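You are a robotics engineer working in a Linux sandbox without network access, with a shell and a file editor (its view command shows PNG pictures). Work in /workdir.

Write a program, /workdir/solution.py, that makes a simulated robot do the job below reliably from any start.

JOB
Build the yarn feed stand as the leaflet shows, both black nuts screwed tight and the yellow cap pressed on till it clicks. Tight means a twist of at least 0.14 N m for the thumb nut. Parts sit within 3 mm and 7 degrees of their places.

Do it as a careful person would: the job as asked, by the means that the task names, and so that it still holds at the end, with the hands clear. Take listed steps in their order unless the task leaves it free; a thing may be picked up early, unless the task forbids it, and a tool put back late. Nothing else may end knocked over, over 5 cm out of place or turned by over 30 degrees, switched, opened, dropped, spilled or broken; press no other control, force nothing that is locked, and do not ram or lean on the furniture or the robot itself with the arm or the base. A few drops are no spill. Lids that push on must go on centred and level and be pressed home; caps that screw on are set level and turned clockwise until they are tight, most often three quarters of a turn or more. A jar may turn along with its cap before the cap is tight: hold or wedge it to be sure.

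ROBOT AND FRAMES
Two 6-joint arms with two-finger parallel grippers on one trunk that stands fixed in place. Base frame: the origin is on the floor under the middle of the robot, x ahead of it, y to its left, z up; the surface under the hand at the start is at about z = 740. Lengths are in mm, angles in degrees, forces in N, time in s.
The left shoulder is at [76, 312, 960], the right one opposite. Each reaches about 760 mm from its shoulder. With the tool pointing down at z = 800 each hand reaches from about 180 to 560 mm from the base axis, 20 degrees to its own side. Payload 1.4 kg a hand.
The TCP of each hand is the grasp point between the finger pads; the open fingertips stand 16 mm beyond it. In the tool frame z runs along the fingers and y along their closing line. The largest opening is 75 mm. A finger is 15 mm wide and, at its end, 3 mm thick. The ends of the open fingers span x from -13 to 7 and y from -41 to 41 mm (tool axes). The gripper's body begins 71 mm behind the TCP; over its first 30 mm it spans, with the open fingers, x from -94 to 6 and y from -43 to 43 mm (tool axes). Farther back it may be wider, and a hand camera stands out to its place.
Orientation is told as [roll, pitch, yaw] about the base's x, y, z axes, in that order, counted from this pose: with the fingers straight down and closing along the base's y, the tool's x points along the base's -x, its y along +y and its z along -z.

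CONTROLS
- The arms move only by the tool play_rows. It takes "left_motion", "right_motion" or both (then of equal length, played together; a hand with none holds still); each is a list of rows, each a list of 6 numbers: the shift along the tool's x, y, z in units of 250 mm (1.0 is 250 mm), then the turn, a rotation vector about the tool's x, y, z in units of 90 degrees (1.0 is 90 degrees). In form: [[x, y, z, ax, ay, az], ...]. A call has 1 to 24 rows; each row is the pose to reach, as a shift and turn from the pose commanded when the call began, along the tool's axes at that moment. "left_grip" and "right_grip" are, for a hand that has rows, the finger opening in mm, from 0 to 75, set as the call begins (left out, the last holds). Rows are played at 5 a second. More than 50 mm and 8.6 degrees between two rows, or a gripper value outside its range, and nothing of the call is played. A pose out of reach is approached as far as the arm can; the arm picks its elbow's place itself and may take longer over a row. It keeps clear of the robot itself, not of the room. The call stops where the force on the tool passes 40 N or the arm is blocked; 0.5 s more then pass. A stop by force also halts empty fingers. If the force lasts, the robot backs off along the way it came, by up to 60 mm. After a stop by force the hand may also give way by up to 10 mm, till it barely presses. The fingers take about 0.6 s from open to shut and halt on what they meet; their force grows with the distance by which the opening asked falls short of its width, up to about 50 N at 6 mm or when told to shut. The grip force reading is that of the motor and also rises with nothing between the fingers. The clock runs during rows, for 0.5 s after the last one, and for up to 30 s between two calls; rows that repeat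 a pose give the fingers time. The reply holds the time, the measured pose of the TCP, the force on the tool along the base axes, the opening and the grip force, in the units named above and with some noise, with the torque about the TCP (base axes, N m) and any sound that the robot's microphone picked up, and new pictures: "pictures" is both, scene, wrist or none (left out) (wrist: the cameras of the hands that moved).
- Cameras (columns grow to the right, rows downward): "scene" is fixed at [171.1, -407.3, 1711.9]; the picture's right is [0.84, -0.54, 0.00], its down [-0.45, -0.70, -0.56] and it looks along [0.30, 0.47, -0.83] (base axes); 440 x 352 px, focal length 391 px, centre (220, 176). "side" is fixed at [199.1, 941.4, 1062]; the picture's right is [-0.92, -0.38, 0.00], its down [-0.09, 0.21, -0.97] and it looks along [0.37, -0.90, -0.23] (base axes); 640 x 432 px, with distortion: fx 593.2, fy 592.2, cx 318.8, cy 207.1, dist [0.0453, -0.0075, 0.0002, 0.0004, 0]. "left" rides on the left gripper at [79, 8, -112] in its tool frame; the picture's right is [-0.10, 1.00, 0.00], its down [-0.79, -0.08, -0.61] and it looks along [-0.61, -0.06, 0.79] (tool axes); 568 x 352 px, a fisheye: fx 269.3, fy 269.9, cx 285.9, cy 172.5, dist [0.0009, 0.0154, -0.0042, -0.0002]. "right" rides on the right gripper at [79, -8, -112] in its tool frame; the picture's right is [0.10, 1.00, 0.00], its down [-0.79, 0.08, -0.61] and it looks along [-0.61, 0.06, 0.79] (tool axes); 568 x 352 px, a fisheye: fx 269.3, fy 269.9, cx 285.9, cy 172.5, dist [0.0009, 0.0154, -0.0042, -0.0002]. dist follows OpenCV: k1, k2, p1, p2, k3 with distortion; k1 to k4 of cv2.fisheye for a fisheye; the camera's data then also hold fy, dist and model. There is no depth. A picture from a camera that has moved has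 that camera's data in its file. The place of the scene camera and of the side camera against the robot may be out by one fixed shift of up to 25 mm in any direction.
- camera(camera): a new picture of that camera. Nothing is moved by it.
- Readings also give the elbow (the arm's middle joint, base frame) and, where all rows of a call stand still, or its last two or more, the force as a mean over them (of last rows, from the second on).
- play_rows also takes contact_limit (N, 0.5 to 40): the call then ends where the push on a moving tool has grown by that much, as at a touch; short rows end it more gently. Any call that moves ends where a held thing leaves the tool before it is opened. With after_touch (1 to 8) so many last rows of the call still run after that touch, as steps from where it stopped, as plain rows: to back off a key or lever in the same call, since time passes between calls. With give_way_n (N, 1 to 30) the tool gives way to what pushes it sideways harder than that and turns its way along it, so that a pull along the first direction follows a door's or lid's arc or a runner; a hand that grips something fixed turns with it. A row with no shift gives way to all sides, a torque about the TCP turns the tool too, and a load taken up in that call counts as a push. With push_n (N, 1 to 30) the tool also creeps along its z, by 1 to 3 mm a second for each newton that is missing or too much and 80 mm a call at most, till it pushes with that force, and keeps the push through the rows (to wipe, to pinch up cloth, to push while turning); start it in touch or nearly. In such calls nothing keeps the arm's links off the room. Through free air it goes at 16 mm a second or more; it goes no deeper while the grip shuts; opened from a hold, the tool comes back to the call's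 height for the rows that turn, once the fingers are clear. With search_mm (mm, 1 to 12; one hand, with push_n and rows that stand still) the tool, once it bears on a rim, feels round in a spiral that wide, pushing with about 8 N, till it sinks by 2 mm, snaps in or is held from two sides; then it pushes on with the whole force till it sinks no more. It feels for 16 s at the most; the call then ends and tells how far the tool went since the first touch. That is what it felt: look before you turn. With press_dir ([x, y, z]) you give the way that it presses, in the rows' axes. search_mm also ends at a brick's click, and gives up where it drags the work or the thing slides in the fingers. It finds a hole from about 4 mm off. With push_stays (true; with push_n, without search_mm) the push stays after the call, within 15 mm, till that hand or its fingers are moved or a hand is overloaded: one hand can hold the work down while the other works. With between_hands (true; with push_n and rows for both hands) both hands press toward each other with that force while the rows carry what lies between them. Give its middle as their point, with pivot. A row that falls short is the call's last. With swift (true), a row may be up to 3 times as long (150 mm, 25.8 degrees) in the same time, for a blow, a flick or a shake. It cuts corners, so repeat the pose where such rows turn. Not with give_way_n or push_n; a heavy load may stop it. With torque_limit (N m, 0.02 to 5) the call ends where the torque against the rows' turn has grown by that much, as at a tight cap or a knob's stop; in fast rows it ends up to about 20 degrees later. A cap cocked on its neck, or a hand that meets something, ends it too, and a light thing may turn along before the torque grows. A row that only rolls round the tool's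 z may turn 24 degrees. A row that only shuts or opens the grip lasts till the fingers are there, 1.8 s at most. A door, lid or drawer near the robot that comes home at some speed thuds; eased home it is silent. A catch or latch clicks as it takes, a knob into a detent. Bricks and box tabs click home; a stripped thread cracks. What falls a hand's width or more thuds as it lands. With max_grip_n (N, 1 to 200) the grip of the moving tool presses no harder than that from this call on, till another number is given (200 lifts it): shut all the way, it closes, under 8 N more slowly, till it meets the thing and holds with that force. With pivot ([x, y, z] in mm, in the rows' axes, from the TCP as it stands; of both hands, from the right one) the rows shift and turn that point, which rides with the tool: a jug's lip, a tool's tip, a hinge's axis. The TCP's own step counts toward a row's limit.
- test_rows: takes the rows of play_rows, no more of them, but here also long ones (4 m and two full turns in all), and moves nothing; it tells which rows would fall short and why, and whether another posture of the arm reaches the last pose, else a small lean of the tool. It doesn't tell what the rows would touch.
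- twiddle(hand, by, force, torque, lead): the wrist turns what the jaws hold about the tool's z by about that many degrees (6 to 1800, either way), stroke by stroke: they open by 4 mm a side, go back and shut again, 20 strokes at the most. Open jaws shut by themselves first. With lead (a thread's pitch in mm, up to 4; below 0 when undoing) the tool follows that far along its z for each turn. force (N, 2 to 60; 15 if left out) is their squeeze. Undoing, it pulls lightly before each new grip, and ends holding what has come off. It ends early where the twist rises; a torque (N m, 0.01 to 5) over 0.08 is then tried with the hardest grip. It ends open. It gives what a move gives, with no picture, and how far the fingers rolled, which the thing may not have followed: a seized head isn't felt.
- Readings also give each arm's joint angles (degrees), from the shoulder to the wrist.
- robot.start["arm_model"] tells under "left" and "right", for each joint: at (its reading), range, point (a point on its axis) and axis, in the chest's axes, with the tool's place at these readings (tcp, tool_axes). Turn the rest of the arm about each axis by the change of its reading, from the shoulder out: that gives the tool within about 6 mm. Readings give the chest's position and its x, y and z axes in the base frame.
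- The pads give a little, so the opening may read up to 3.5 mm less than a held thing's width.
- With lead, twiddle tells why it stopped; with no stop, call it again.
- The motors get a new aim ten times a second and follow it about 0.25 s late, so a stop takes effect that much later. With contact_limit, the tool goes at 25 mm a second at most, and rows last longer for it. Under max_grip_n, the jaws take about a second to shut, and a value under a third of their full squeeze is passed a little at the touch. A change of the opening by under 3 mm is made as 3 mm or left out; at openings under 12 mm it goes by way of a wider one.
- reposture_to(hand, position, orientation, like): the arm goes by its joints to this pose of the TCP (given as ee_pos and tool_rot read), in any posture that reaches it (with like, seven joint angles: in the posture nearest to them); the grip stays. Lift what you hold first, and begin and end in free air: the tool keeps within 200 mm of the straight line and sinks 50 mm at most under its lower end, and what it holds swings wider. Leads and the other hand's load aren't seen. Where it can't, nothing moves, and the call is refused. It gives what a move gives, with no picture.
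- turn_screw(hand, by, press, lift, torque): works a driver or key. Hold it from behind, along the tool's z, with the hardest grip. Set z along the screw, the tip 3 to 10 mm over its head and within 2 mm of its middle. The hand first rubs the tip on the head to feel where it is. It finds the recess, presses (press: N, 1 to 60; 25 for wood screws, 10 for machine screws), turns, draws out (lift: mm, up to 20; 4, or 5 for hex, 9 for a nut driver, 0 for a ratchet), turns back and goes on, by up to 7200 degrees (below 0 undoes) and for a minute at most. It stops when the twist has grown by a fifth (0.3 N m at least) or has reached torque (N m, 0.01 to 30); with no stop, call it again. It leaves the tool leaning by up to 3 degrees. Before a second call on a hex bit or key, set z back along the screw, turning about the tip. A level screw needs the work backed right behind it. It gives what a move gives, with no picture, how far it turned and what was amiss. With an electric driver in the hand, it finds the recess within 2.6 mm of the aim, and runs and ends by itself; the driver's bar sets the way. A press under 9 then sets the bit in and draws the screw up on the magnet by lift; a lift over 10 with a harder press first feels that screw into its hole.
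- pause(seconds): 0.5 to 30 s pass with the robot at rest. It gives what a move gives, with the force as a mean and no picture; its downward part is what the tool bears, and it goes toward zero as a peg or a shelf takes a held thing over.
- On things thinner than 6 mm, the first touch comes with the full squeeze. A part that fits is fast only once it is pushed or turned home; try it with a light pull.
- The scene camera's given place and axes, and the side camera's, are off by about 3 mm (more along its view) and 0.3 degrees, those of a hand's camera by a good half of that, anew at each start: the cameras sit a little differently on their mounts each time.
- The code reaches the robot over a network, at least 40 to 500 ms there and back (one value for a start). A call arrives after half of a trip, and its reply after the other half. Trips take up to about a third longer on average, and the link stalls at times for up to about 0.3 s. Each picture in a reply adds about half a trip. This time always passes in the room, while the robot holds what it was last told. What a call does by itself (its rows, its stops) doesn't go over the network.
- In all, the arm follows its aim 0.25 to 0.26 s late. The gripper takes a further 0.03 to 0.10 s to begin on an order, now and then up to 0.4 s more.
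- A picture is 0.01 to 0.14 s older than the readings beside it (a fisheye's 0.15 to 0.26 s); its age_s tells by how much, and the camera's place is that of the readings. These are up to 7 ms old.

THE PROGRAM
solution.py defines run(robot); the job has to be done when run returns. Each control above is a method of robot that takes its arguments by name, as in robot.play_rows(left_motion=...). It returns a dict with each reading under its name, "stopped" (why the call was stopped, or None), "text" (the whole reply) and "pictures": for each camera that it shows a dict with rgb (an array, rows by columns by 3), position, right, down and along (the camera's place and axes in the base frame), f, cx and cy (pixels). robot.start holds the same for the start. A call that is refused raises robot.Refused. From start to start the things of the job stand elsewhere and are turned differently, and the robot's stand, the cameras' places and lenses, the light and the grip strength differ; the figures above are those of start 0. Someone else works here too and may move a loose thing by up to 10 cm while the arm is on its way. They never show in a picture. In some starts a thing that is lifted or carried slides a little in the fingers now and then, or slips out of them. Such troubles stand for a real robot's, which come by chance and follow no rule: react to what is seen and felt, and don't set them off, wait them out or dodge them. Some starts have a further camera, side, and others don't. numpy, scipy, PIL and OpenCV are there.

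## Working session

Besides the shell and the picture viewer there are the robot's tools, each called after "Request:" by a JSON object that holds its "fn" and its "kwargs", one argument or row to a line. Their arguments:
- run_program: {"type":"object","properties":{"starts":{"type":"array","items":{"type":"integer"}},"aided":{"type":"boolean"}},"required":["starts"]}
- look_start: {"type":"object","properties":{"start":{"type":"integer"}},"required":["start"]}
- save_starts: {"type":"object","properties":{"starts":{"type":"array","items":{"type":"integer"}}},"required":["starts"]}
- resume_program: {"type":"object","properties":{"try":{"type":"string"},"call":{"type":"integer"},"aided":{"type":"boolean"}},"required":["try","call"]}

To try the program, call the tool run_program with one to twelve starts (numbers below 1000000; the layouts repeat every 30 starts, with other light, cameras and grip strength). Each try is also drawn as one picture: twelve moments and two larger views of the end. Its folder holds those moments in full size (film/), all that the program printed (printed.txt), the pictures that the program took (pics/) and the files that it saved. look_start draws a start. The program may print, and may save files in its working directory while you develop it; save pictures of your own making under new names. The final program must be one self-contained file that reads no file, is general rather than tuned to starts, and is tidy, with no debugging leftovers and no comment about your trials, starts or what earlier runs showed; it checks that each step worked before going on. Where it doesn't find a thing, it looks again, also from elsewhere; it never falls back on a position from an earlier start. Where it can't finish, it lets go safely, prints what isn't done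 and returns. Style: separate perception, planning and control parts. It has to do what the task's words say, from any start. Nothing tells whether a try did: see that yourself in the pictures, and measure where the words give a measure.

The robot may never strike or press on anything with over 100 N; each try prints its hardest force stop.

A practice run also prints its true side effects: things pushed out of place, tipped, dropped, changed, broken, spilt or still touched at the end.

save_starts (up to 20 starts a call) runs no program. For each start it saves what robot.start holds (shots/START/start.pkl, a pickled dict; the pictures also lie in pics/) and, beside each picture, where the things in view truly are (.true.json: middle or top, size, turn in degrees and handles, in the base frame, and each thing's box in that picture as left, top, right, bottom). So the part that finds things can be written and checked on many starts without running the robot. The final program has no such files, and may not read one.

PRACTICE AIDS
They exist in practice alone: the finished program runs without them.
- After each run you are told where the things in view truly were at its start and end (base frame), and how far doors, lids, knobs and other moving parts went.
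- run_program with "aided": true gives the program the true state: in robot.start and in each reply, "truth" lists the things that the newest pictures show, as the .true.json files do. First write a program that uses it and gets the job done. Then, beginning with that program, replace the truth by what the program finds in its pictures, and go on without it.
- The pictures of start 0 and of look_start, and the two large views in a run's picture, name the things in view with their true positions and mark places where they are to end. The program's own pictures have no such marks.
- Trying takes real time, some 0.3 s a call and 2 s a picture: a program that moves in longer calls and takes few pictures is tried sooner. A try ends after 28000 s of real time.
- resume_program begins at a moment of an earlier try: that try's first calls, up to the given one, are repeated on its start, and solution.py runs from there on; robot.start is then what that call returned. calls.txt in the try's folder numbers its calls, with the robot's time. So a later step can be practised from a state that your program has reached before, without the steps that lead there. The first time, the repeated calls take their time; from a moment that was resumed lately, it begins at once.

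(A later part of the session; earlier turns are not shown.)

```bash
cd /workdir && ls && wc -l src/*.py dev/*.py && cat src/a_*.py src/b_*.py
```

```text
dev
pics
runs
shots
solution.py
src
start0
tmp
   244 src/a_geometry.py
   121 src/b_models.py
   623 src/c_perception.py
   316 src/d_planning.py
   204 src/e_control.py
   508 src/f_job.py
    11 dev/build.py
     6 dev/crop.py
    24 dev/devtools.py
     9 dev/ed.py
    49 dev/exp1.py
    29 dev/exp10.py
    36 dev/exp11.py
    18 dev/exp12.py
    20 dev/exp13.py
    47 dev/exp2.py
    46 dev/exp3.py
    32 dev/exp4.py
    20 dev/exp5.py
    16 dev/exp6.py
    56 dev/exp7.py
     9 dev/exp8.py
    12 dev/exp9.py
    57 dev/harness.py
    26 dev/jl.py
    43 dev/kin.py
  2016 dev/lib.py
    77 dev/mock.py
    15 dev/mont.py
    57 dev/ov.py
    16 dev/pv.py
    21 dev/replay.py
    17 dev/st.py
    57 dev/vis0.py
  4858 total
"""Builds the yarn feed stand with two arms and their hand cameras.

Geometry    rigid motions, convex solids, the arm's joint chain
Models      the shapes and colours of the parts and of the gripper
Perception  fits the shapes to pictures; one filter holds the parts' places and the arms' errors
Planning    grasps, viewpoints and routes that are within reach and keep clear of things
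Control     moves of the soft joints, with their friction allowed for
Job         the leaflet's steps, each checked before the next

Lengths are in mm, angles in radians, forces in N.
"""
from contextlib import suppress
from itertools import pairwise, product

import cv2
import numpy as np
from scipy.optimize import lsq_linear
from scipy.spatial import ConvexHull
from scipy.spatial.distance import cdist
from scipy.spatial.transform import Rotation

DEG = np.pi / 180
UP = np.array([0.0, 0.0, 1.0])
TABLE_Z = 740.0
LEAFLET_X = 660.0  # the leaflet stands beyond this line
TOOL_DOWN = np.diag([-1.0, 1.0, -1.0])
RANDOM = np.random.default_rng(0)


# ======================================================================================
# Geometry
# ======================================================================================

def skew(v):
    return np.cross(np.eye(3), np.asarray(v, float)[..., None, :])


def rotation(vector):
    """Rotation matrices of rotation vectors."""
    angle = np.linalg.norm(vector, axis=-1)[..., None, None] + 1e-12
    k = skew(vector) / angle
    return np.eye(3) + np.sin(angle) * k + (1 - np.cos(angle)) * k @ k


def pose(turn, place):
    place = np.asarray(place, float)
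    result = np.zeros(np.broadcast_shapes(turn.shape[:-2], place.shape[:-1]) + (4, 4))
    result[..., :3, :3], result[..., :3, 3], result[..., 3, 3] = turn, place, 1
    return result


def shift(x=0.0, y=0.0, z=0.0):
    return pose(np.eye(3), [x, y, z])


def upright(place, yaw=0.0):
    return pose(rotation(np.multiply.outer(yaw, UP)), place)


def invert(frame):
    back = np.swapaxes(frame[..., :3, :3], -1, -2)
    return pose(back, -(back @ frame[..., :3, 3:])[..., 0])


def apply(frame, points):
    """Points (n, 3) or one point, given in the frame, in the frame's parent."""
    points = np.asarray(points, float)
    place = frame[..., :3, 3] if points.ndim == 1 else frame[..., None, :3, 3]
    return points @ np.swapaxes(frame[..., :3, :3], -1, -2) + place


def twist(six):
    """The motion made of a shift (first three) and a rotation vector (last three)."""
    six = np.asarray(six, float)
    return pose(rotation(six[..., 3:]), six[..., :3])


def untwist(frame):
    place = frame[..., :3, 3]
    turn = Rotation.from_matrix(frame[..., :3, :3].reshape(-1, 3, 3)).as_rotvec()
    return np.concatenate([place, turn.reshape(place.shape)], axis=-1)


def adjoint(frame):
    """Takes small twists in the frame's axes to twists in its parent's."""
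    result = np.zeros((6, 6))
    result[:3, :3] = result[3:, 3:] = frame[:3, :3]
    result[:3, 3:] = skew(frame[:3, 3]) @ frame[:3, :3]
    return result


def spread(shifts, turns):
    """Covariance of a twist with these standard deviations."""
    return np.diag(np.r_[np.broadcast_to(shifts, 3), np.broadcast_to(turns, 3)] ** 2.0)


def yaw_of(frame):
    return np.arctan2(frame[1, 0], frame[0, 0])


def lean_of(frame):
    return np.arccos(np.clip(frame[2, 2], -1, 1))


def wrap(angle, period=2 * np.pi):
    return (angle + period / 2) % period - period / 2


def line(start, end, step=2.5):
    """Samples of an edge: rows of a point and the stretch of edge that it stands for."""
    start, end = np.asarray(start, float), np.asarray(end, float)
    count = int(np.clip(np.linalg.norm(end - start) / step, 2, 50))
    stride = (end - start) / count
    return np.c_[start + np.outer(np.arange(count) + 0.5, stride), np.tile(stride, (count, 1))]


def circle(x, y, z, radius):
    count = int(np.clip(radius * 3, 12, 48))
    angle = (np.arange(count) + 0.5) * 2 * np.pi / count
    cos, sin, stride = np.cos(angle), np.sin(angle), 2 * np.pi * radius / count
    return np.c_[x + radius * cos, y + radius * sin, z + 0 * cos, -sin * stride, cos * stride, 0 * cos]


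def rectangle(x, y, z, half_x, half_y):
    corners = [(x + i * half_x, y + j * half_y, z) for i, j in ((-1, -1), (1, -1), (1, 1), (-1, 1))]
    return np.vstack([line(corners[i - 1], corners[i]) for i in range(4)])


class Solid:
    """A convex solid, kept as the planes round the given corners."""

    def __init__(self, corners, colour=None):
        self.corners, self.colour = np.array(corners, float), colour
        self.planes = np.unique(ConvexHull(self.corners).equations.round(5), axis=0)
        self.centre = (self.corners.min(0) + self.corners.max(0)) / 2
        self.radius = np.linalg.norm(self.corners - self.centre, axis=1).max()

    def distance(self, points):
        """Lower bound of the points' distances to the solid; below zero inside it."""
        to_ball = np.linalg.norm(points - self.centre, axis=-1) - self.radius
        return np.maximum((points @ self.planes[:, :3].T + self.planes[:, 3]).max(-1), to_ball)

    def hit(self, eye, rays):
        """How far each unit ray from the eye runs until it enters the solid."""
        depth = np.full(len(rays), np.inf)
        to_centre = self.centre - eye
        near = to_centre @ to_centre - (rays @ to_centre) ** 2 < self.radius ** 2
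        if near.any():
            rate = rays[near] @ self.planes[:, :3].T
            rate[np.abs(rate) < 1e-9] = 1e-9
            reach = -(self.planes[:, :3] @ eye + self.planes[:, 3] + 0.05) / rate
            enter = np.where(rate < 0, reach, -np.inf).max(1)
            leave = np.where(rate > 0, reach, np.inf).min(1)
            depth[near] = np.where((leave > enter) & (enter > 0), enter, np.inf)
        return depth


class Box(Solid):
    def __init__(self, half_x, half_y, bottom, top, colour=None, at=(0, 0)):
        feet = list(product((at[0] - half_x, at[0] + half_x), (at[1] - half_y, at[1] + half_y)))
        super().__init__([(*foot, z) for foot in feet for z in (bottom, top)], colour)
        self.outline = np.vstack([rectangle(*at, z, half_x, half_y) for z in (bottom, top)]
                                 + [line((*foot, bottom), (*foot, top)) for foot in feet])

    def edges(self, eye):
        return self.outline


class Drum(Solid):
    """An upright cylinder, or a cut cone where a top radius is given."""

    def __init__(self, radius, bottom, top, colour=None, at=(0, 0), top_radius=None):
        self.at, self.ends = at, ((radius, bottom), (top_radius or radius, top))
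        super().__init__([self.rim(end, k * np.pi / 8) for end in self.ends for k in range(16)], colour)
        self.rims = np.vstack([circle(*at, z, r) for r, z in self.ends])

    def rim(self, end, angle):
        return self.at[0] + end[0] * np.cos(angle), self.at[1] + end[0] * np.sin(angle), end[1]

    def edges(self, eye):
        (r0, z0), (r1, z1) = self.ends
        dx, dy = eye[:2] - self.at
        radius = r0 + (r1 - r0) * (eye[2] - z0) / (z1 - z0)
        facing, half = np.arctan2(dy, dx), np.arccos(np.clip(radius / np.hypot(dx, dy), -1, 1))
        flanks = [line(*(self.rim(end, facing + s * half) for end in self.ends)) for s in (-1, 1)]
        return np.vstack([self.rims] + flanks)


class Chain:
    """An arm's six joints as the robot describes them."""

    JOINTS = [0, 1, 3, 4, 5, 6]

    def __init__(self, start, side):
        model = start["arm_model"][side]
        chest = pose(np.array(start["chest axes"]).T, start["chest position"])
        self.rest = np.radians(model["at"])[self.JOINTS]
        self.limits = np.radians(model["range"])[self.JOINTS].T
        self.points = apply(chest, np.array(model["point"])[self.JOINTS])
        axes = np.array(model["axis"])[self.JOINTS] @ chest[:3, :3].T
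        self.axes = axes / np.linalg.norm(axes, axis=1, keepdims=True)
        self.tool = twist(untwist(chest @ pose(np.array(model["tool_axes"]).T, model["tcp"])))

    def links(self, joints, errors=None):
        """How each link has moved from its rest place, with small errors in the joints' seats."""
        turns = rotation(self.axes * (joints - self.rest)[..., None])
        steps = pose(turns, self.points - (turns @ self.points[..., None])[..., 0])
        if errors is not None:
            steps = pose(np.eye(3), self.points) @ twist(errors) @ pose(np.eye(3), -self.points) @ steps
        for i in range(1, 6):
            steps[..., i, :, :] = steps[..., i - 1, :, :] @ steps[..., i, :, :]
        return steps

    def forward(self, joints):
        return self.links(joints)[..., 5, :, :] @ self.tool

    def skeleton(self, links):
        """The joints' points and axes."""
        turns = links[..., :3, :3]
        return (turns @ self.points[..., None])[..., 0] + links[..., :3, 3], (turns @ self.axes[..., None])[..., 0]

    def jacobian(self, joints, point=(0, 0, 0)):
        """Speed of a point of the tool, and the tool's turning, for each joint (base axes)."""
        links = self.links(joints)
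        points, axes = self.skeleton(links)
        lever = apply(links[..., 5, :, :] @ self.tool, point)[..., None, :] - points
        return np.swapaxes(np.concatenate([np.cross(axes, lever), axes], -1), -1, -2)

    def solve(self, targets, guess, forward=None):
        """Joint angles for tool poses, and by how much each pose is missed."""
        joints = np.array(np.broadcast_to(guess, targets.shape[:-2] + (6,)))
        weight = np.repeat([1.0, 200.0], 3)
        for _ in range(25):
            tool = (forward or self.forward)(joints)
            turn = targets[..., :3, :3] @ np.swapaxes(tool[..., :3, :3], -1, -2)
            miss = untwist(pose(turn, targets[..., :3, 3] - tool[..., :3, 3])) * weight
            if np.abs(miss).max() < 0.02:
                break
            slope = self.jacobian(joints) * weight[:, None]
            back = np.swapaxes(slope, -1, -2)
            step = np.linalg.solve(back @ slope + 20 * np.eye(6), back @ miss[..., None])[..., 0]
            step /= np.maximum(1, np.abs(step).max(-1, keepdims=True) / 0.35)
            joints = np.clip(joints + step, *self.limits)
        return joints, np.linalg.norm(miss, axis=-1)


# ======================================================================================
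# Models: each shape stands on z = 0 of its own frame
# ======================================================================================

# Ranges of hue (degrees), saturation, and brightness against the table's.
COLOURS = {
    "table": ((120, 175), (0.1, 0.5), (0.35, 9)),
    "plate": ((-180, 360), (-1, 0.15), (0.5, 9)),
    "silver": ((-180, 360), (-1, 0.17), (0.6, 9)),
    "black": ((-180, 360), (-1, 0.5), (-1, 0.6)),
    "wood": ((26, 45), (0.23, 0.6), (0.25, 9)),
    "brass": ((30, 53), (0.47, 2), (0.2, 9)),
    "yellow": ((44, 62), (0.58, 2), (0.25, 9)),
    "orange": ((12, 29), (0.55, 2), (0.25, 9)),
    "red": ((-12, 10), (0.58, 2), (0.12, 9)),
    "pink": ((-25, 10), (0.2, 0.55), (0.3, 9)),
    "blue": ((213, 240), (0.5, 2), (0.12, 9)),
    "slate": ((182, 213), (0.19, 0.55), (0.25, 9)),
}


class Shape:
    """Solids and drawn edges of a kind of thing; `period` is the yaw after which it looks the same."""

    def __init__(self, solids, marks=(), period=0.0):
        self.solids, self.marks, self.period = solids, list(marks), period
        self.colour = solids[0].colour
        corners = np.vstack([solid.corners for solid in solids])
        self.low, self.high = corners.min(0), corners.max(0)
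        self.centre, self.size = (self.low + self.high) / 2, np.linalg.norm(self.high - self.low) / 2
        self.height, self.radius = self.high[2], self.high[1]
        margin = np.clip(self.size / 2, 8, 20)
        cloud = RANDOM.uniform(solids[0].corners.min(0) - margin, solids[0].corners.max(0) + margin, (6000, 3))
        gap = solids[0].distance(cloud)
        self.inside = cloud[gap < -1][:120]
        self.around = cloud[(gap > 2) & (np.abs(cloud[:, 2] - solids[0].centre[2]) < self.height / 2)][:120]

    def edges(self, eye):
        return np.vstack([solid.edges(eye) for solid in self.solids] + self.marks)


def ring_shape(radius, height, bore, colour):
    return Shape([Drum(radius, 0, height, colour)], [circle(0, 0, height, bore)])


def cone_shape(colour):
    return Shape([Drum(26.8, 0, 80.2, colour, top_radius=18.8), Drum(11, 80.2, 89.2, "wood")],
                 [circle(0, 0, 89.2, 4.7)])


# Places on the base; its x runs to the right along the long side, its y to the rear.
POSTS = {"left": (-45.0, -39.7), "right": (45.0, -39.7)}
SPINDLES = {"left": (-90.1, 35.3), "right": (90.1, 35.3)}
SOCKET = (0.0, 35.3)
PLATE_TOP, COLLAR_TOP, SHAFT_TOP, POST_TOP, SPINDLE_TOP, SOCKET_TOP = 12.7, 25.3, 61.6, 70.5, 78.5, 43.3
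MAST_SHOULDER, TENON_TOP, PIN_TOP, MAST_IN_BLOCK = 159.1, 172.2, 182.7, 6.0
THREAD_PITCH = 1.0


def base_shape():
    solids = [Box(130, 74.4, 0, PLATE_TOP, "plate"), Box(16, 16, PLATE_TOP, SOCKET_TOP, "plate", SOCKET)]
    for at in POSTS.values():
        solids += [Drum(10.6, PLATE_TOP, COLLAR_TOP, at=at), Drum(3.9, COLLAR_TOP, SHAFT_TOP, at=at),
                   Drum(2.8, SHAFT_TOP, POST_TOP - 1, at=at)]
    solids += [Drum(3.9, PLATE_TOP, SPINDLE_TOP - 1, at=at) for at in SPINDLES.values()]
    marks = [rectangle(*SOCKET, SOCKET_TOP, 9.05, 9.05), rectangle(100.3, -53.4, PLATE_TOP, 24.8, 4.9)]
    return Shape(solids, marks, 2 * np.pi)


SHAPES = {
    "base": base_shape(),
    "strip": Shape([Box(110, 25.7, 0, 7.6, "wood")], period=np.pi),
    "block": Shape([Box(35, 35, 0, 30.7, "wood")], period=np.pi / 2),
    "tension disc": ring_shape(17.05, 8.8, 4.1, "silver"),
    "wax ring": ring_shape(15.0, 11.7, 4.1, "pink"),
    "brass weight": ring_shape(12.9, 9.7, 4.1, "brass"),
    "thumb nut": ring_shape(12.7, 11.5, 2.9, "black"),
    "cone seat": ring_shape(26.8, 9.9, 4.0, "orange"),
    "red cone": cone_shape("red"),
    "blue cone": cone_shape("blue"),
    "mast": Shape([Box(9, 9, 0, MAST_SHOULDER), Box(4.8, 4.8, MAST_SHOULDER, TENON_TOP),
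                   Drum(2.7, TENON_TOP, PIN_TOP)], period=np.pi / 2),
    "guide bar": Shape([Box(105, 11.9, 0, 12.3, "slate")],
                       [rectangle(0, 0, 12.3, 5.35, 5.35)]
                       + [circle(x, 0, 12.3, r) for x in (-89.8, 89.8) for r in (6.5, 2.4)], np.pi),
    "cap": Shape([Drum(10.9, 0, 12.3, "yellow"), Drum(10.9, 12.3, 16.6, "yellow", top_radius=7)]),
}
FIXTURES = ("base", "strip", "block")
KIT = {"base": 1, "strip": 2, "block": 1, "red cone": 1, "blue cone": 1, "cone seat": 2, "guide bar": 1,
       "cap": 1, "wax ring": 2, "tension disc": 2, "thumb nut": 2, "brass weight": 2}

# The gripper in tool axes. A finger's sections are (z, far x, near x, thickness).
FINGER_SECTIONS = np.array([(16, -3, 7, 3), (9, -7, 9.5, 3.5), (-19, -28, 10, 7), (-54, -52, 10, 23),
                            (-71, -64, 9, 25)], float)
FINGERS = [Solid([(x, side * y, z) for z, far, near, thick in sections
                  for x in (far - 1, near + 1) for y in (-0.8, thick + 1)])
           for side in (-1, 1) for sections in (FINGER_SECTIONS[:3], FINGER_SECTIONS[2:])]
FINGERTIP = (7.0, 0.0, 16.0)
PALM = Box(52, 46, -200, -63, at=(-43, 0))
LIMB = Box(38, 38, -30, 270)

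TRUNK = Box(150, 480, TABLE_Z, 1030)  # in the base frame


def gripper_balls():
    """Balls (x, y, z, radius, jaw) that fill the gripper; jaw is -1 or 1 on a finger, else 0."""
    balls = []
    for z in (14, 9, 3, -4, -12, -22, -34, -47, -60):
        far, near, thick = (np.interp(-z, -FINGER_SECTIONS[:, 0], FINGER_SECTIONS[:, k]) for k in (1, 2, 3))
        radius = max(2, thick / 2)
        for x, jaw in product(np.linspace(far + radius, near - radius, 3 if z > 0 else 5), (-1, 1)):
            balls.append((x, jaw * radius, z, radius, jaw))
    balls += [(x, y, -85, 20, 0) for x in (-75, -43, -11) for y in (-32, 0, 32)]
    balls += [(-44.6, 0, z, 44, 0) for z in (-125, -165)]
    balls += [(81, 0, -115, 24, 0), (50, 0, -125, 18, 0), (20, 0, -130, 18, 0)]
    return np.array(balls)


GRIPPER_BALLS = gripper_balls()
```

```bash
cd /workdir && cat src/c_*.py | head -480
```

```text
# ======================================================================================
# Perception
# ======================================================================================

def read_tool(reply, side):
    turn = Rotation.from_euler("xyz", reply[side + "_tool_rot"], degrees=True).as_matrix()
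    return pose(turn @ TOOL_DOWN, reply[side + "_ee_pos"])


class View:
    """One fisheye picture of a hand camera, with the maps that shapes are matched against."""

    TABLE_COLOUR = np.array([0.72, 1.0, 0.84], np.float32)

    def __init__(self, picture, hand):
        self.hand = hand
        self.focal = np.array([picture["f"], picture["fy"]])
        self.centre = np.array([picture["cx"], picture["cy"]])
        self.distortion = np.r_[np.asarray(picture["dist"])[::-1], 1.0]
        raw = picture["rgb"].astype(np.float32) + 1
        smooth = cv2.GaussianBlur(raw, (0, 0), 0.8)
        red, blue = smooth[..., 0] / smooth[..., 1], smooth[..., 2] / smooth[..., 1]
        table = (red > 0.55) & (red < 0.85) & (blue > 0.68) & (blue < 0.98) & (blue > red) & (smooth[..., 1] > 45)
        if table.mean() > 0.05:
            hand.table_colour = np.median(smooth[table], axis=0)
        gain = self.TABLE_COLOUR / hand.table_colour
        self.rgb, self.hsv = raw * gain, cv2.cvtColor(smooth * gain, cv2.COLOR_RGB2HSV)
        self.last = np.array(raw.shape[1::-1]) - 1
        self.maps = {}

    def project(self, points):
        off_axis = np.hypot(points[..., 0], points[..., 1]) + 1e-9
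        angle = np.minimum(np.arctan2(off_axis, points[..., 2]), 1.5)
        bent = angle * np.polyval(self.distortion, angle ** 2)
        return points[..., :2] * (bent / off_axis)[..., None] * self.focal + self.centre

    def rays(self, pixels):
        flat = (pixels - self.centre) / self.focal
        angle = bent = np.linalg.norm(flat, axis=-1, keepdims=True) + 1e-9
        for _ in range(5):
            angle = bent / np.polyval(self.distortion, angle ** 2)
        return np.concatenate([flat / bent * np.sin(angle), np.cos(angle)], -1)

    def shows(self, pixels):
        in_frame = ((pixels > 3) & (pixels < self.last - 3)).all(-1)
        return in_frame & (np.linalg.norm((pixels - self.centre) / self.focal, axis=-1) < 1.06)

    def index(self, pixels):
        whole = np.clip(pixels + 0.5, 0, self.last).astype(int)
        return whole[..., 1], whole[..., 0]

    def colour(self, name):
        """How well each pixel has the named colour, 0 to 1."""
        if name not in self.maps:
            hue, saturation, value = cv2.split(self.hsv)
            channels = ((hue + 60) % 360 - 60, saturation, value)
            fits = [np.clip(np.minimum(channel - low, high - channel) / soft + 0.5, 0, 1)
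                    for channel, (low, high), soft in zip(channels, COLOURS[name], (5, 0.08, 0.2))]
            self.maps[name] = fits[0] * fits[1] * fits[2]
        return self.maps[name]

    def edge_maps(self, blur):
        """Strength of edges across each of eight directions, 0 to 1."""
        if blur not in self.maps:
            red, green, blue = cv2.split(cv2.GaussianBlur(np.log(self.rgb + 0.12), (0, 0), blur))
            features = np.dstack([red - green, blue - green, 0.45 * green]) * blur
            dx, dy = cv2.Sobel(features, cv2.CV_32F, 1, 0), cv2.Sobel(features, cv2.CV_32F, 0, 1)
            xx, xy, yy = (dx * dx).sum(2), (dx * dy).sum(2), (dy * dy).sum(2)
            angles = np.arange(8, dtype=np.float32)[:, None, None] * np.float32(np.pi / 8)
            power = xx * np.cos(angles) ** 2 + xy * np.sin(2 * angles) + yy * np.sin(angles) ** 2
            self.maps[blur] = np.sqrt(np.clip(power, 0, 1))
        return self.maps[blur]

    def find_edges(self, pixels, normals, reach):
        """Offset along each normal to the likeliest edge near the pixel, and that edge's contrast."""
        steps = np.arange(-np.ceil(2 * reach) - 1, np.ceil(2 * reach) + 1.1, 0.5)
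        along, profile = normals[:, ::-1] * [1, -1], 0
        for side in (-1, 0, 1):
            grid = ((pixels + side * along)[:, None] + steps[:, None] * normals[:, None]).astype(np.float32)
            profile = profile + cv2.remap(self.rgb, grid[..., 0], grid[..., 1], cv2.INTER_CUBIC) / 3
        slope = np.linalg.norm(profile[:, 2:] - profile[:, :-2], axis=2)
        before, here, after, steps = slope[:, :-2], slope[:, 1:-1], slope[:, 2:], steps[2:-2]
        merit = ((here >= before) & (here > after)) * np.sqrt(here) * np.exp(-0.5 * (steps / reach) ** 2)
        best = (np.arange(len(pixels)), merit.argmax(1))
        curve = np.minimum(before[best] - 2 * here[best] + after[best], -1e-9)
        offset = steps[best[1]] + np.clip(0.25 * (before[best] - after[best]) / curve, -0.5, 0.5)
        return offset, np.where(merit[best] > 0, here[best], 0)


class Belief:
    """A Kalman filter over all that is estimated; its users each own a block of the state."""

    def __init__(self):
        self.mean, self.cov = np.zeros(0), np.zeros((0, 0))

    def add(self, cov, mean=0.0):
        block = slice(len(self.mean), len(self.mean) + len(cov))
        self.mean, self.cov = np.pad(self.mean, (0, len(cov))), np.pad(self.cov, (0, len(cov)))
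        self.mean[block], self.cov[block, block] = mean, cov
        return block

    def fade(self, block, keep, cov):
        """Keeps a share of what is known of the block and adds new uncertainty."""
        self.mean[block] *= keep
        self.cov[block] *= keep
        self.cov[:, block] *= keep
        self.cov[block, block] += cov

    def redefine(self, block, slope):
        """Restarts the block at zero as a linear function of the state so far."""
        rows = slope @ self.cov
        self.cov[block], self.cov[:, block] = rows, rows.T
        self.cov[block, block], self.mean[block] = rows @ slope.T, 0

    def fuse(self, predict, information):
        """`predict` gives a measurement's slope in the state and what it leaves unexplained."""
        prior = self.mean.copy()
        for _ in range(3):
            slope, rest = predict()
            cross = self.cov @ slope.T
            gain = cross @ np.linalg.solve(np.eye(len(rest)) + information @ slope @ cross, information)
            self.mean = prior + gain @ (rest + slope @ (self.mean - prior))
        self.cov -= gain @ cross.T
        self.cov = (self.cov + self.cov.T) / 2


class Hand:
    """Where a hand and its camera truly are, from the readings and the arm's learnt errors."""

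    WOBBLE = spread(0.7, 0.16 * DEG)

    def __init__(self, belief, start, side):
        self.belief, self.side, self.chain = belief, side, Chain(start, side)
        seats = np.zeros((36, 36))
        for i, axis in enumerate(self.chain.axes):
            seat = spread(2.5 if i == 0 else 0.7, 0.08 * DEG)
            seat[3:, 3:] += np.outer(axis, axis) * (1.8 * DEG) ** 2
            seats[6 * i:6 * i + 6, 6 * i:6 * i + 6] = seat
        self.seats = belief.add(seats)
        self.sag = belief.add(np.diag(np.radians([0, 1, 1, 3, 4, 1]) ** 2), np.radians([0, 0, 0, 5, 3, 0]))
        self.play = belief.add(np.diag([0.15, 0.05, 0.05, 0.05, 0.1, 0.1]) ** 2, [0.55, 0.06, 0.04, 0.02, 0.19, 0.1])
        self.wobble = belief.add(self.WOBBLE)
        self.mount = belief.add(spread(1.8, 0.25 * DEG))
        picture = start["pictures"][side]
        camera = pose(np.c_[picture["right"], picture["down"], picture["along"]], picture["position"])
        self.camera_in_tool = twist(untwist(invert(read_tool(start, side)) @ camera))
        self.table_colour = View.TABLE_COLOUR * 110
        self.joints, self.slack, self.opening = self.chain.rest, np.zeros(6), start[side + "_gripper_width"]

    def moved(self, joints, aim, opening):
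        """Takes in new readings; what the error model leaves over changes as the arm moves."""
        slack = np.clip(joints - aim, -0.45 * DEG, 0.45 * DEG)
        way = np.linalg.norm(joints - self.joints) + np.linalg.norm(slack - self.slack)
        keep = np.exp(-way / (25 * DEG)) * (1 - 0.12 * min(1, way / DEG))
        self.belief.fade(self.wobble, keep, (1 - keep ** 2) * self.WOBBLE)
        self.joints, self.slack, self.opening = joints, slack, opening

    def strained(self):
        """A load has come or gone, which bends the arm by an unknown amount."""
        self.belief.fade(self.wobble, 1, 6 * self.WOBBLE)

    def levers(self, joints):
        """The lever (m) of the gripper's weight about each joint."""
        return -self.chain.jacobian(joints, (-40, 0, -110))[..., 2, :] / 1000

    def links(self, joints, slack):
        mean = self.belief.mean
        bent = joints + mean[self.sag] * self.levers(joints) + mean[self.play] * slack
        return self.chain.links(bent, mean[self.seats].reshape(6, 6))

    def tool_at(self, joints, slack=0.0):
        return self.links(joints, slack)[..., 5, :, :] @ self.chain.tool @ twist(self.belief.mean[self.wobble])

    @property
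    def pose(self):
        return self.tool_at(self.joints, self.slack)

    @property
    def mounting(self):
        return self.camera_in_tool @ twist(self.belief.mean[self.mount])

    @property
    def camera(self):
        return self.pose @ self.mounting

    def slope(self):
        """The hand's small motion, as a twist in the base frame, for each number of the state."""
        result = np.zeros((6, len(self.belief.mean)))
        links = self.links(self.joints, self.slack)
        points, axes = self.chain.skeleton(links)
        turns = [np.eye(3)] + list(links[:5, :3, :3])
        result[:, self.seats] = np.hstack([adjoint(pose(turn, point)) for turn, point in zip(turns, points)])
        screws = np.c_[np.cross(points, axes), axes].T
        result[:, self.sag], result[:, self.play] = screws * self.levers(self.joints), screws * self.slack
        result[:, self.wobble] = adjoint(self.pose)
        return result

    def camera_slope(self):
        result = self.slope()
        result[:, self.mount] = adjoint(self.camera)
        return result

    def touches(self, point, height):
        """Takes in that a point of the tool rests on a surface of this height."""
        def predict():
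            place = apply(self.pose, point)
            return np.r_[UP, np.cross(place, UP)][None] @ self.slope(), np.array([height - place[2]])

        self.belief.fuse(predict, np.eye(1) / 0.6 ** 2)

    def solids(self):
        """The gripper and the forearm as (frame, solid)."""
        tool = self.pose
        points, axes = self.chain.skeleton(self.links(self.joints, self.slack))
        along = (points[3] - points[2]) / np.linalg.norm(points[3] - points[2])
        forearm = pose(np.c_[np.cross(axes[2], along), axes[2], along], points[2])
        jaws = [tool @ shift(y=side * self.opening / 2) for side in (-1, -1, 1, 1)]
        return list(zip(jaws, FINGERS)) + [(tool, PALM), (forearm, LIMB)]


class Thing:
    """A part or fixture, placed relative to what carries it: a thing, a hand or (None) the table."""

    def __init__(self, belief, kind):
        self.belief, self.kind, self.shape = belief, kind, SHAPES[kind]
        self.block = belief.add(np.zeros((6, 6)))
        self.parent, self.local = None, np.eye(4)
        self.known, self.place, self.last_seen = False, None, None

    @property
    def seat(self):
        return self.local if self.parent is None else self.parent.pose @ self.local

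    @property
    def pose(self):
        return self.seat @ twist(self.belief.mean[self.block])

    def held_by(self):
        return self.parent if isinstance(self.parent, Hand) else None

    def slope(self):
        result = np.zeros((6, len(self.belief.mean))) if self.parent is None else self.parent.slope()
        result[:, self.block] += adjoint(pose(self.seat[:3, :3], self.pose[:3, 3]))
        return result

    def put(self, parent, local, cov):
        """Starts the estimate anew at a pose in the parent's frame."""
        self.parent, self.local, self.known = parent, local, True
        self.belief.fade(self.block, 0, cov)

    def lose(self):
        self.last_seen = self.pose[:3, 3]
        self.parent, self.known, self.place = None, False, None

    def loose(self):
        return self.known and not (self.place or self.held_by() or self.kind in FIXTURES)

    def pass_to(self, parent):
        """From now on the thing moves with another parent."""
        frame = self.pose
        self.belief.redefine(self.block, adjoint(invert(frame)) @ (self.slope() - parent.slope()))
        self.parent, self.local = parent, invert(parent.pose) @ frame

    def loosen(self, cov):
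        self.belief.fade(self.block, 1, cov)

    def play(self):
        """How far the thing may shift unnoticed, as a covariance in its own axes."""
        turns = bool(self.shape.period)
        if self.held_by():
            carry = adjoint(invert(self.pose) @ self.parent.pose)
            return carry @ spread((4, 0.3, 4), np.radians([1, 7, 1])) @ carry.T
        if self.parent:
            return spread((0.7, 0.7, 6), np.radians([2, 2, 2 * turns]))
        return spread((8, 8, 0.2), (0, 0, 7 * DEG * turns))

    def doubt(self, other):
        """By how much the place of the thing's foot is uncertain, seen from another thing."""
        slope = (adjoint(invert(self.pose)) @ (self.slope() - other.slope()))[:3]
        return np.sqrt(np.linalg.eigvalsh(slope @ self.belief.cov @ slope.T).max())

    def centred_in(self, hand):
        """Takes in that the fingers have shut evenly on the thing."""
        def predict():
            frame = self.pose @ shift(z=(invert(self.pose) @ hand.pose)[2, 3].clip(0, self.shape.height))
            local = invert(hand.pose) @ frame
            slope = adjoint(pose(local[:3, :3], [0, 0, 0])) @ adjoint(invert(frame)) @ (self.slope() - hand.slope())
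            return slope[1:2], -local[1:2, 3]

        self.belief.fuse(predict, np.eye(1) / 0.6 ** 2)


class Match:
    """The fit of one shape to one view; `frame` is the shape's pose in the camera's frame."""

    def __init__(self, view, shape, frame, cov, others):
        self.view, self.shape, self.frame, self.others = view, shape, frame, others
        self.prior, self.cov = frame, cov
        self.edge_share = self.colour_share = self.contrast = self.surprise = 0.0
        self.render()

    def first_hits(self, points):
        """For the rays to points of the shape: their lengths, where they end, and on which solid."""
        points = apply(self.frame, points)
        lengths = np.linalg.norm(points, axis=1)
        rays = points / lengths[:, None]
        own = [(invert(self.frame), solid) for solid in self.shape.solids]
        depths = np.array([solid.hit(back[:3, 3], rays @ back[:3, :3].T) for back, solid in own + self.others])
        depths = np.vstack([np.full(len(rays), 1e6), depths])
        return lengths, depths.min(0), depths.argmin(0) - 1

    def render(self):
        """Picks the samples of edges and of colour that the view should show."""
        shape, view = self.shape, self.view
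        edges = shape.edges(invert(self.frame)[:3, 3])
        points = np.vstack([edges[:, :3], shape.inside, shape.around])
        role = np.repeat([0, 1, 2], [len(edges), len(shape.inside), len(shape.around)])
        lengths, depths, hits = self.first_hits(points)
        shown = view.shows(view.project(apply(self.frame, points)))
        alike = np.array([solid.colour == shape.colour for solid in shape.solids]
                         + [solid.colour == shape.colour for _, solid in self.others] + [False])[hits]
        own = (hits >= 0) & (hits < len(shape.solids))
        self.edges = edges[(shown & (depths > lengths - 0.4))[role == 0]]
        self.inside = points[shown & (role == 1) & own & alike]
        self.around = points[shown & (role == 2) & ~own & ~alike & (depths > lengths)]
        self.exposure = (shown & own)[role == 1].mean()
        self.length = self.outline()[2].sum()

    def outline(self):
        """The edge samples' pixels, normals and lengths in the picture."""
        pixels = self.view.project(apply(self.frame, self.edges[:, :3]))
        along = (self.view.project(apply(self.frame, self.edges[:, :3] + 0.01 * self.edges[:, 3:])) - pixels) * 100
        lengths = np.linalg.norm(along, axis=1) + 1e-9
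        return pixels, along[:, ::-1] * [1, -1] / lengths[:, None], np.minimum(lengths, 4)

    def flow(self, points):
        """The points' pixels, and how these move with each number of a twist of the shape."""
        nudges = np.vstack([np.zeros(6), np.eye(6) * 1e-4])
        pixels = self.view.project(apply(self.frame @ twist(nudges), points))
        return pixels[0], (pixels[1:] - pixels[0]) * 1e4

    def blur(self, cov):
        """By how many pixels the edges are uncertain."""
        flow = self.flow(self.edges[:, :3])[1]
        return np.sqrt(np.einsum("ink,ij,jnk->n", flow, cov, flow).mean())

    def visible(self):
        return self.length > 25 and len(self.edges) >= 12

    def search(self):
        """Narrows down the pose by drawing from its uncertainty and keeping the best draws."""
        cov, precision = self.cov, np.linalg.inv(self.cov + spread(0.3, 0.2 * DEG))
        for _ in range(7):
            if not self.visible() or (blur := self.blur(cov)) < 1.0:
                return
            values, vectors = np.linalg.eigh(cov)
            draws = RANDOM.normal(size=(1500 if blur > 4 else 500, 6)) * np.sqrt(np.abs(values)) @ vectors.T * 1.3
            draws[0] = 0
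            away = draws + untwist(invert(self.prior) @ self.frame)
            merit = self.merit(draws, 3.0 if blur > 6 else 1.5 if blur > 2 else 1.0)
            best = draws[np.argsort(0.006 * (away @ precision * away).sum(1) - merit)[:12]]
            self.frame = self.frame @ twist(best[:2].mean(0))
            cov = 0.7 * np.cov(best.T) + 0.1 * cov
            self.render()

    def merit(self, draws, blur):
        def pixels(points):
            centre, flow = self.flow(points)
            return self.view.index(centre + np.tensordot(draws, flow, 1))

        some = slice(None, None, len(self.edges) // 250 + 1)
        _, normals, lengths = (part[some] for part in self.outline())
        direction = np.round(np.arctan2(normals[:, 1], normals[:, 0]) * 8 / np.pi).astype(int) % 8
        merit = self.view.edge_maps(blur)[(direction, *pixels(self.edges[some, :3]))] @ lengths / lengths.sum()
        for points, weight in ((self.inside, 0.4), (self.around, -0.3)):
            if self.shape.colour and len(points) > 8:
                merit += weight * self.view.colour(self.shape.colour)[pixels(points[:70])].mean(1)
        return merit

    def refine(self):
        """Fits the edges to a fraction of a pixel and rates the result."""
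        for reach in (2.0, 1.5, 1.0, 1.0):
            if not self.visible():
                return
            pixels, normals, lengths = self.outline()
            offsets, contrast = self.view.find_edges(pixels, normals, reach)
            slope = np.einsum("ink,nk->ni", self.flow(self.edges[:, :3])[1], normals)
            clear = np.clip((contrast - 0.025) / 0.1, 0, 1)
            weights = lengths / 4 * clear / (1 + (offsets / (0.45 * reach)) ** 2) / 0.4 ** 2
            information, pull = slope.T @ (slope * weights[:, None]), slope.T @ (weights * offsets)
            to_prior = untwist(invert(self.frame) @ self.prior)
            step = np.linalg.solve(np.eye(6) + self.cov @ information, self.cov @ pull + to_prior)
            self.measured = self.frame @ twist(step), np.linalg.solve(
                information + np.diag(np.repeat([1e-3, 1.0], 3)), pull - information @ step)
            self.frame = self.frame @ twist(step)
        self.information = np.linalg.solve(np.eye(6) + information @ self.model_error(), information)
        away = untwist(invert(self.prior) @ self.frame) + self.measured[1]
        self.surprise = away @ np.linalg.solve(np.eye(6) + self.information @ self.cov, self.information @ away)
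        self.edge_share = lengths @ ((np.abs(offsets - slope @ step) < 0.8) & (contrast > 0.045)) / lengths.sum()
        self.colour_share, around = (self.coloured(points) for points in (self.inside, self.around))
        self.contrast = self.colour_share - around

    def coloured(self, points):
        if not self.shape.colour or len(points) < 4:
            return 0.5
        return self.view.colour(self.shape.colour)[self.view.index(self.view.project(apply(self.frame, points)))].mean()

    def model_error(self):
        """What slightly wrong sizes and edges make of the pose, however many samples there are."""
        middle = self.edges[:, :3].mean(0)
        sight = middle - invert(self.frame)[:3, 3]
        slip = 0.07 + 0.1 * np.linalg.norm(sight) / self.view.focal[0]
        share = 1.3 * slip / np.sqrt(((self.edges[:, :3] - middle) ** 2).sum(1).mean())
        cov = spread(slip, share)
        cov[:3, :3] += np.outer(sight, sight) * share ** 2
        carry = adjoint(shift(*middle))
        return carry @ cov @ carry.T

    def confirmed(self):
        return (self.visible() and self.surprise < 40 and self.edge_share > 0.45
                and self.edge_share + self.colour_share / 2 > 0.75)

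    def doubtful(self):
        return self.length > 90 and self.exposure > 0.3 and (self.edge_share < 0.72 or self.surprise > 25)

    def absent(self):
        return self.length > 55 and self.exposure > 0.7 and self.edge_share < 0.4 and self.colour_share < 0.15

    def convincing(self):
        needed = 0.78 if self.shape.size < 45 else 0.66
        return (self.length > 55 and self.exposure > 0.55 and self.edge_share > needed and self.contrast > 0.4
                and self.on_table())

    def on_table(self):
        """Whether the bare ground round the foot has the table's colour; this rules out printed likenesses."""
        foot = self.shape.around * [1.2, 1.2, 0]
        pixels = self.view.project(apply(self.frame, foot))
        bare = self.view.shows(pixels) & (self.first_hits(foot)[2] < 0)
        return bare.mean() < 0.25 or self.view.colour("table")[self.view.index(pixels[bare])].mean() > 0.35


class World:
    """All things and both hands, kept up to date from the hand cameras' pictures."""

    def __init__(self, start):
        self.belief = Belief()
        self.hands = {side: Hand(self.belief, start, side) for side in ("left", "right")}
        self.things = [Thing(self.belief, kind) for kind, count in KIT.items() for _ in range(count)]
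        self.things.append(Thing(self.belief, "mast"))

    def all(self, kind):
        return [thing for thing in self.things if thing.kind == kind]

    def one(self, kind):
        return self.all(kind)[0]

    def standing(self):
        return [thing for thing in self.things if thing.known and not thing.held_by()]

    def held(self, hand):
        return next((thing for thing in self.things if thing.held_by() is hand), None)

    def solids(self, without=()):
        """The known things' solids as (frame, solid)."""
        frames = [(thing.pose, thing) for thing in self.things if thing.known and thing not in without]
        return [(frame, solid) for frame, thing in frames for solid in thing.shape.solids]

    def relation(self, thing, hand):
        """The thing's pose in the hand's camera, and that pose's slope in the state."""
        frame = thing.pose
        return invert(hand.camera) @ frame, adjoint(invert(frame)) @ (thing.slope() - hand.camera_slope())

    def match(self, thing, view, play=0.0):
        frame, slope = self.relation(thing, view.hand)
        solids = self.solids([thing]) + [pair for hand in self.hands.values() for pair in hand.solids()]
        camera = view.hand.camera
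        others = [(invert(place) @ camera, solid) for place, solid in solids]
        sight = apply(frame, thing.shape.centre)
```

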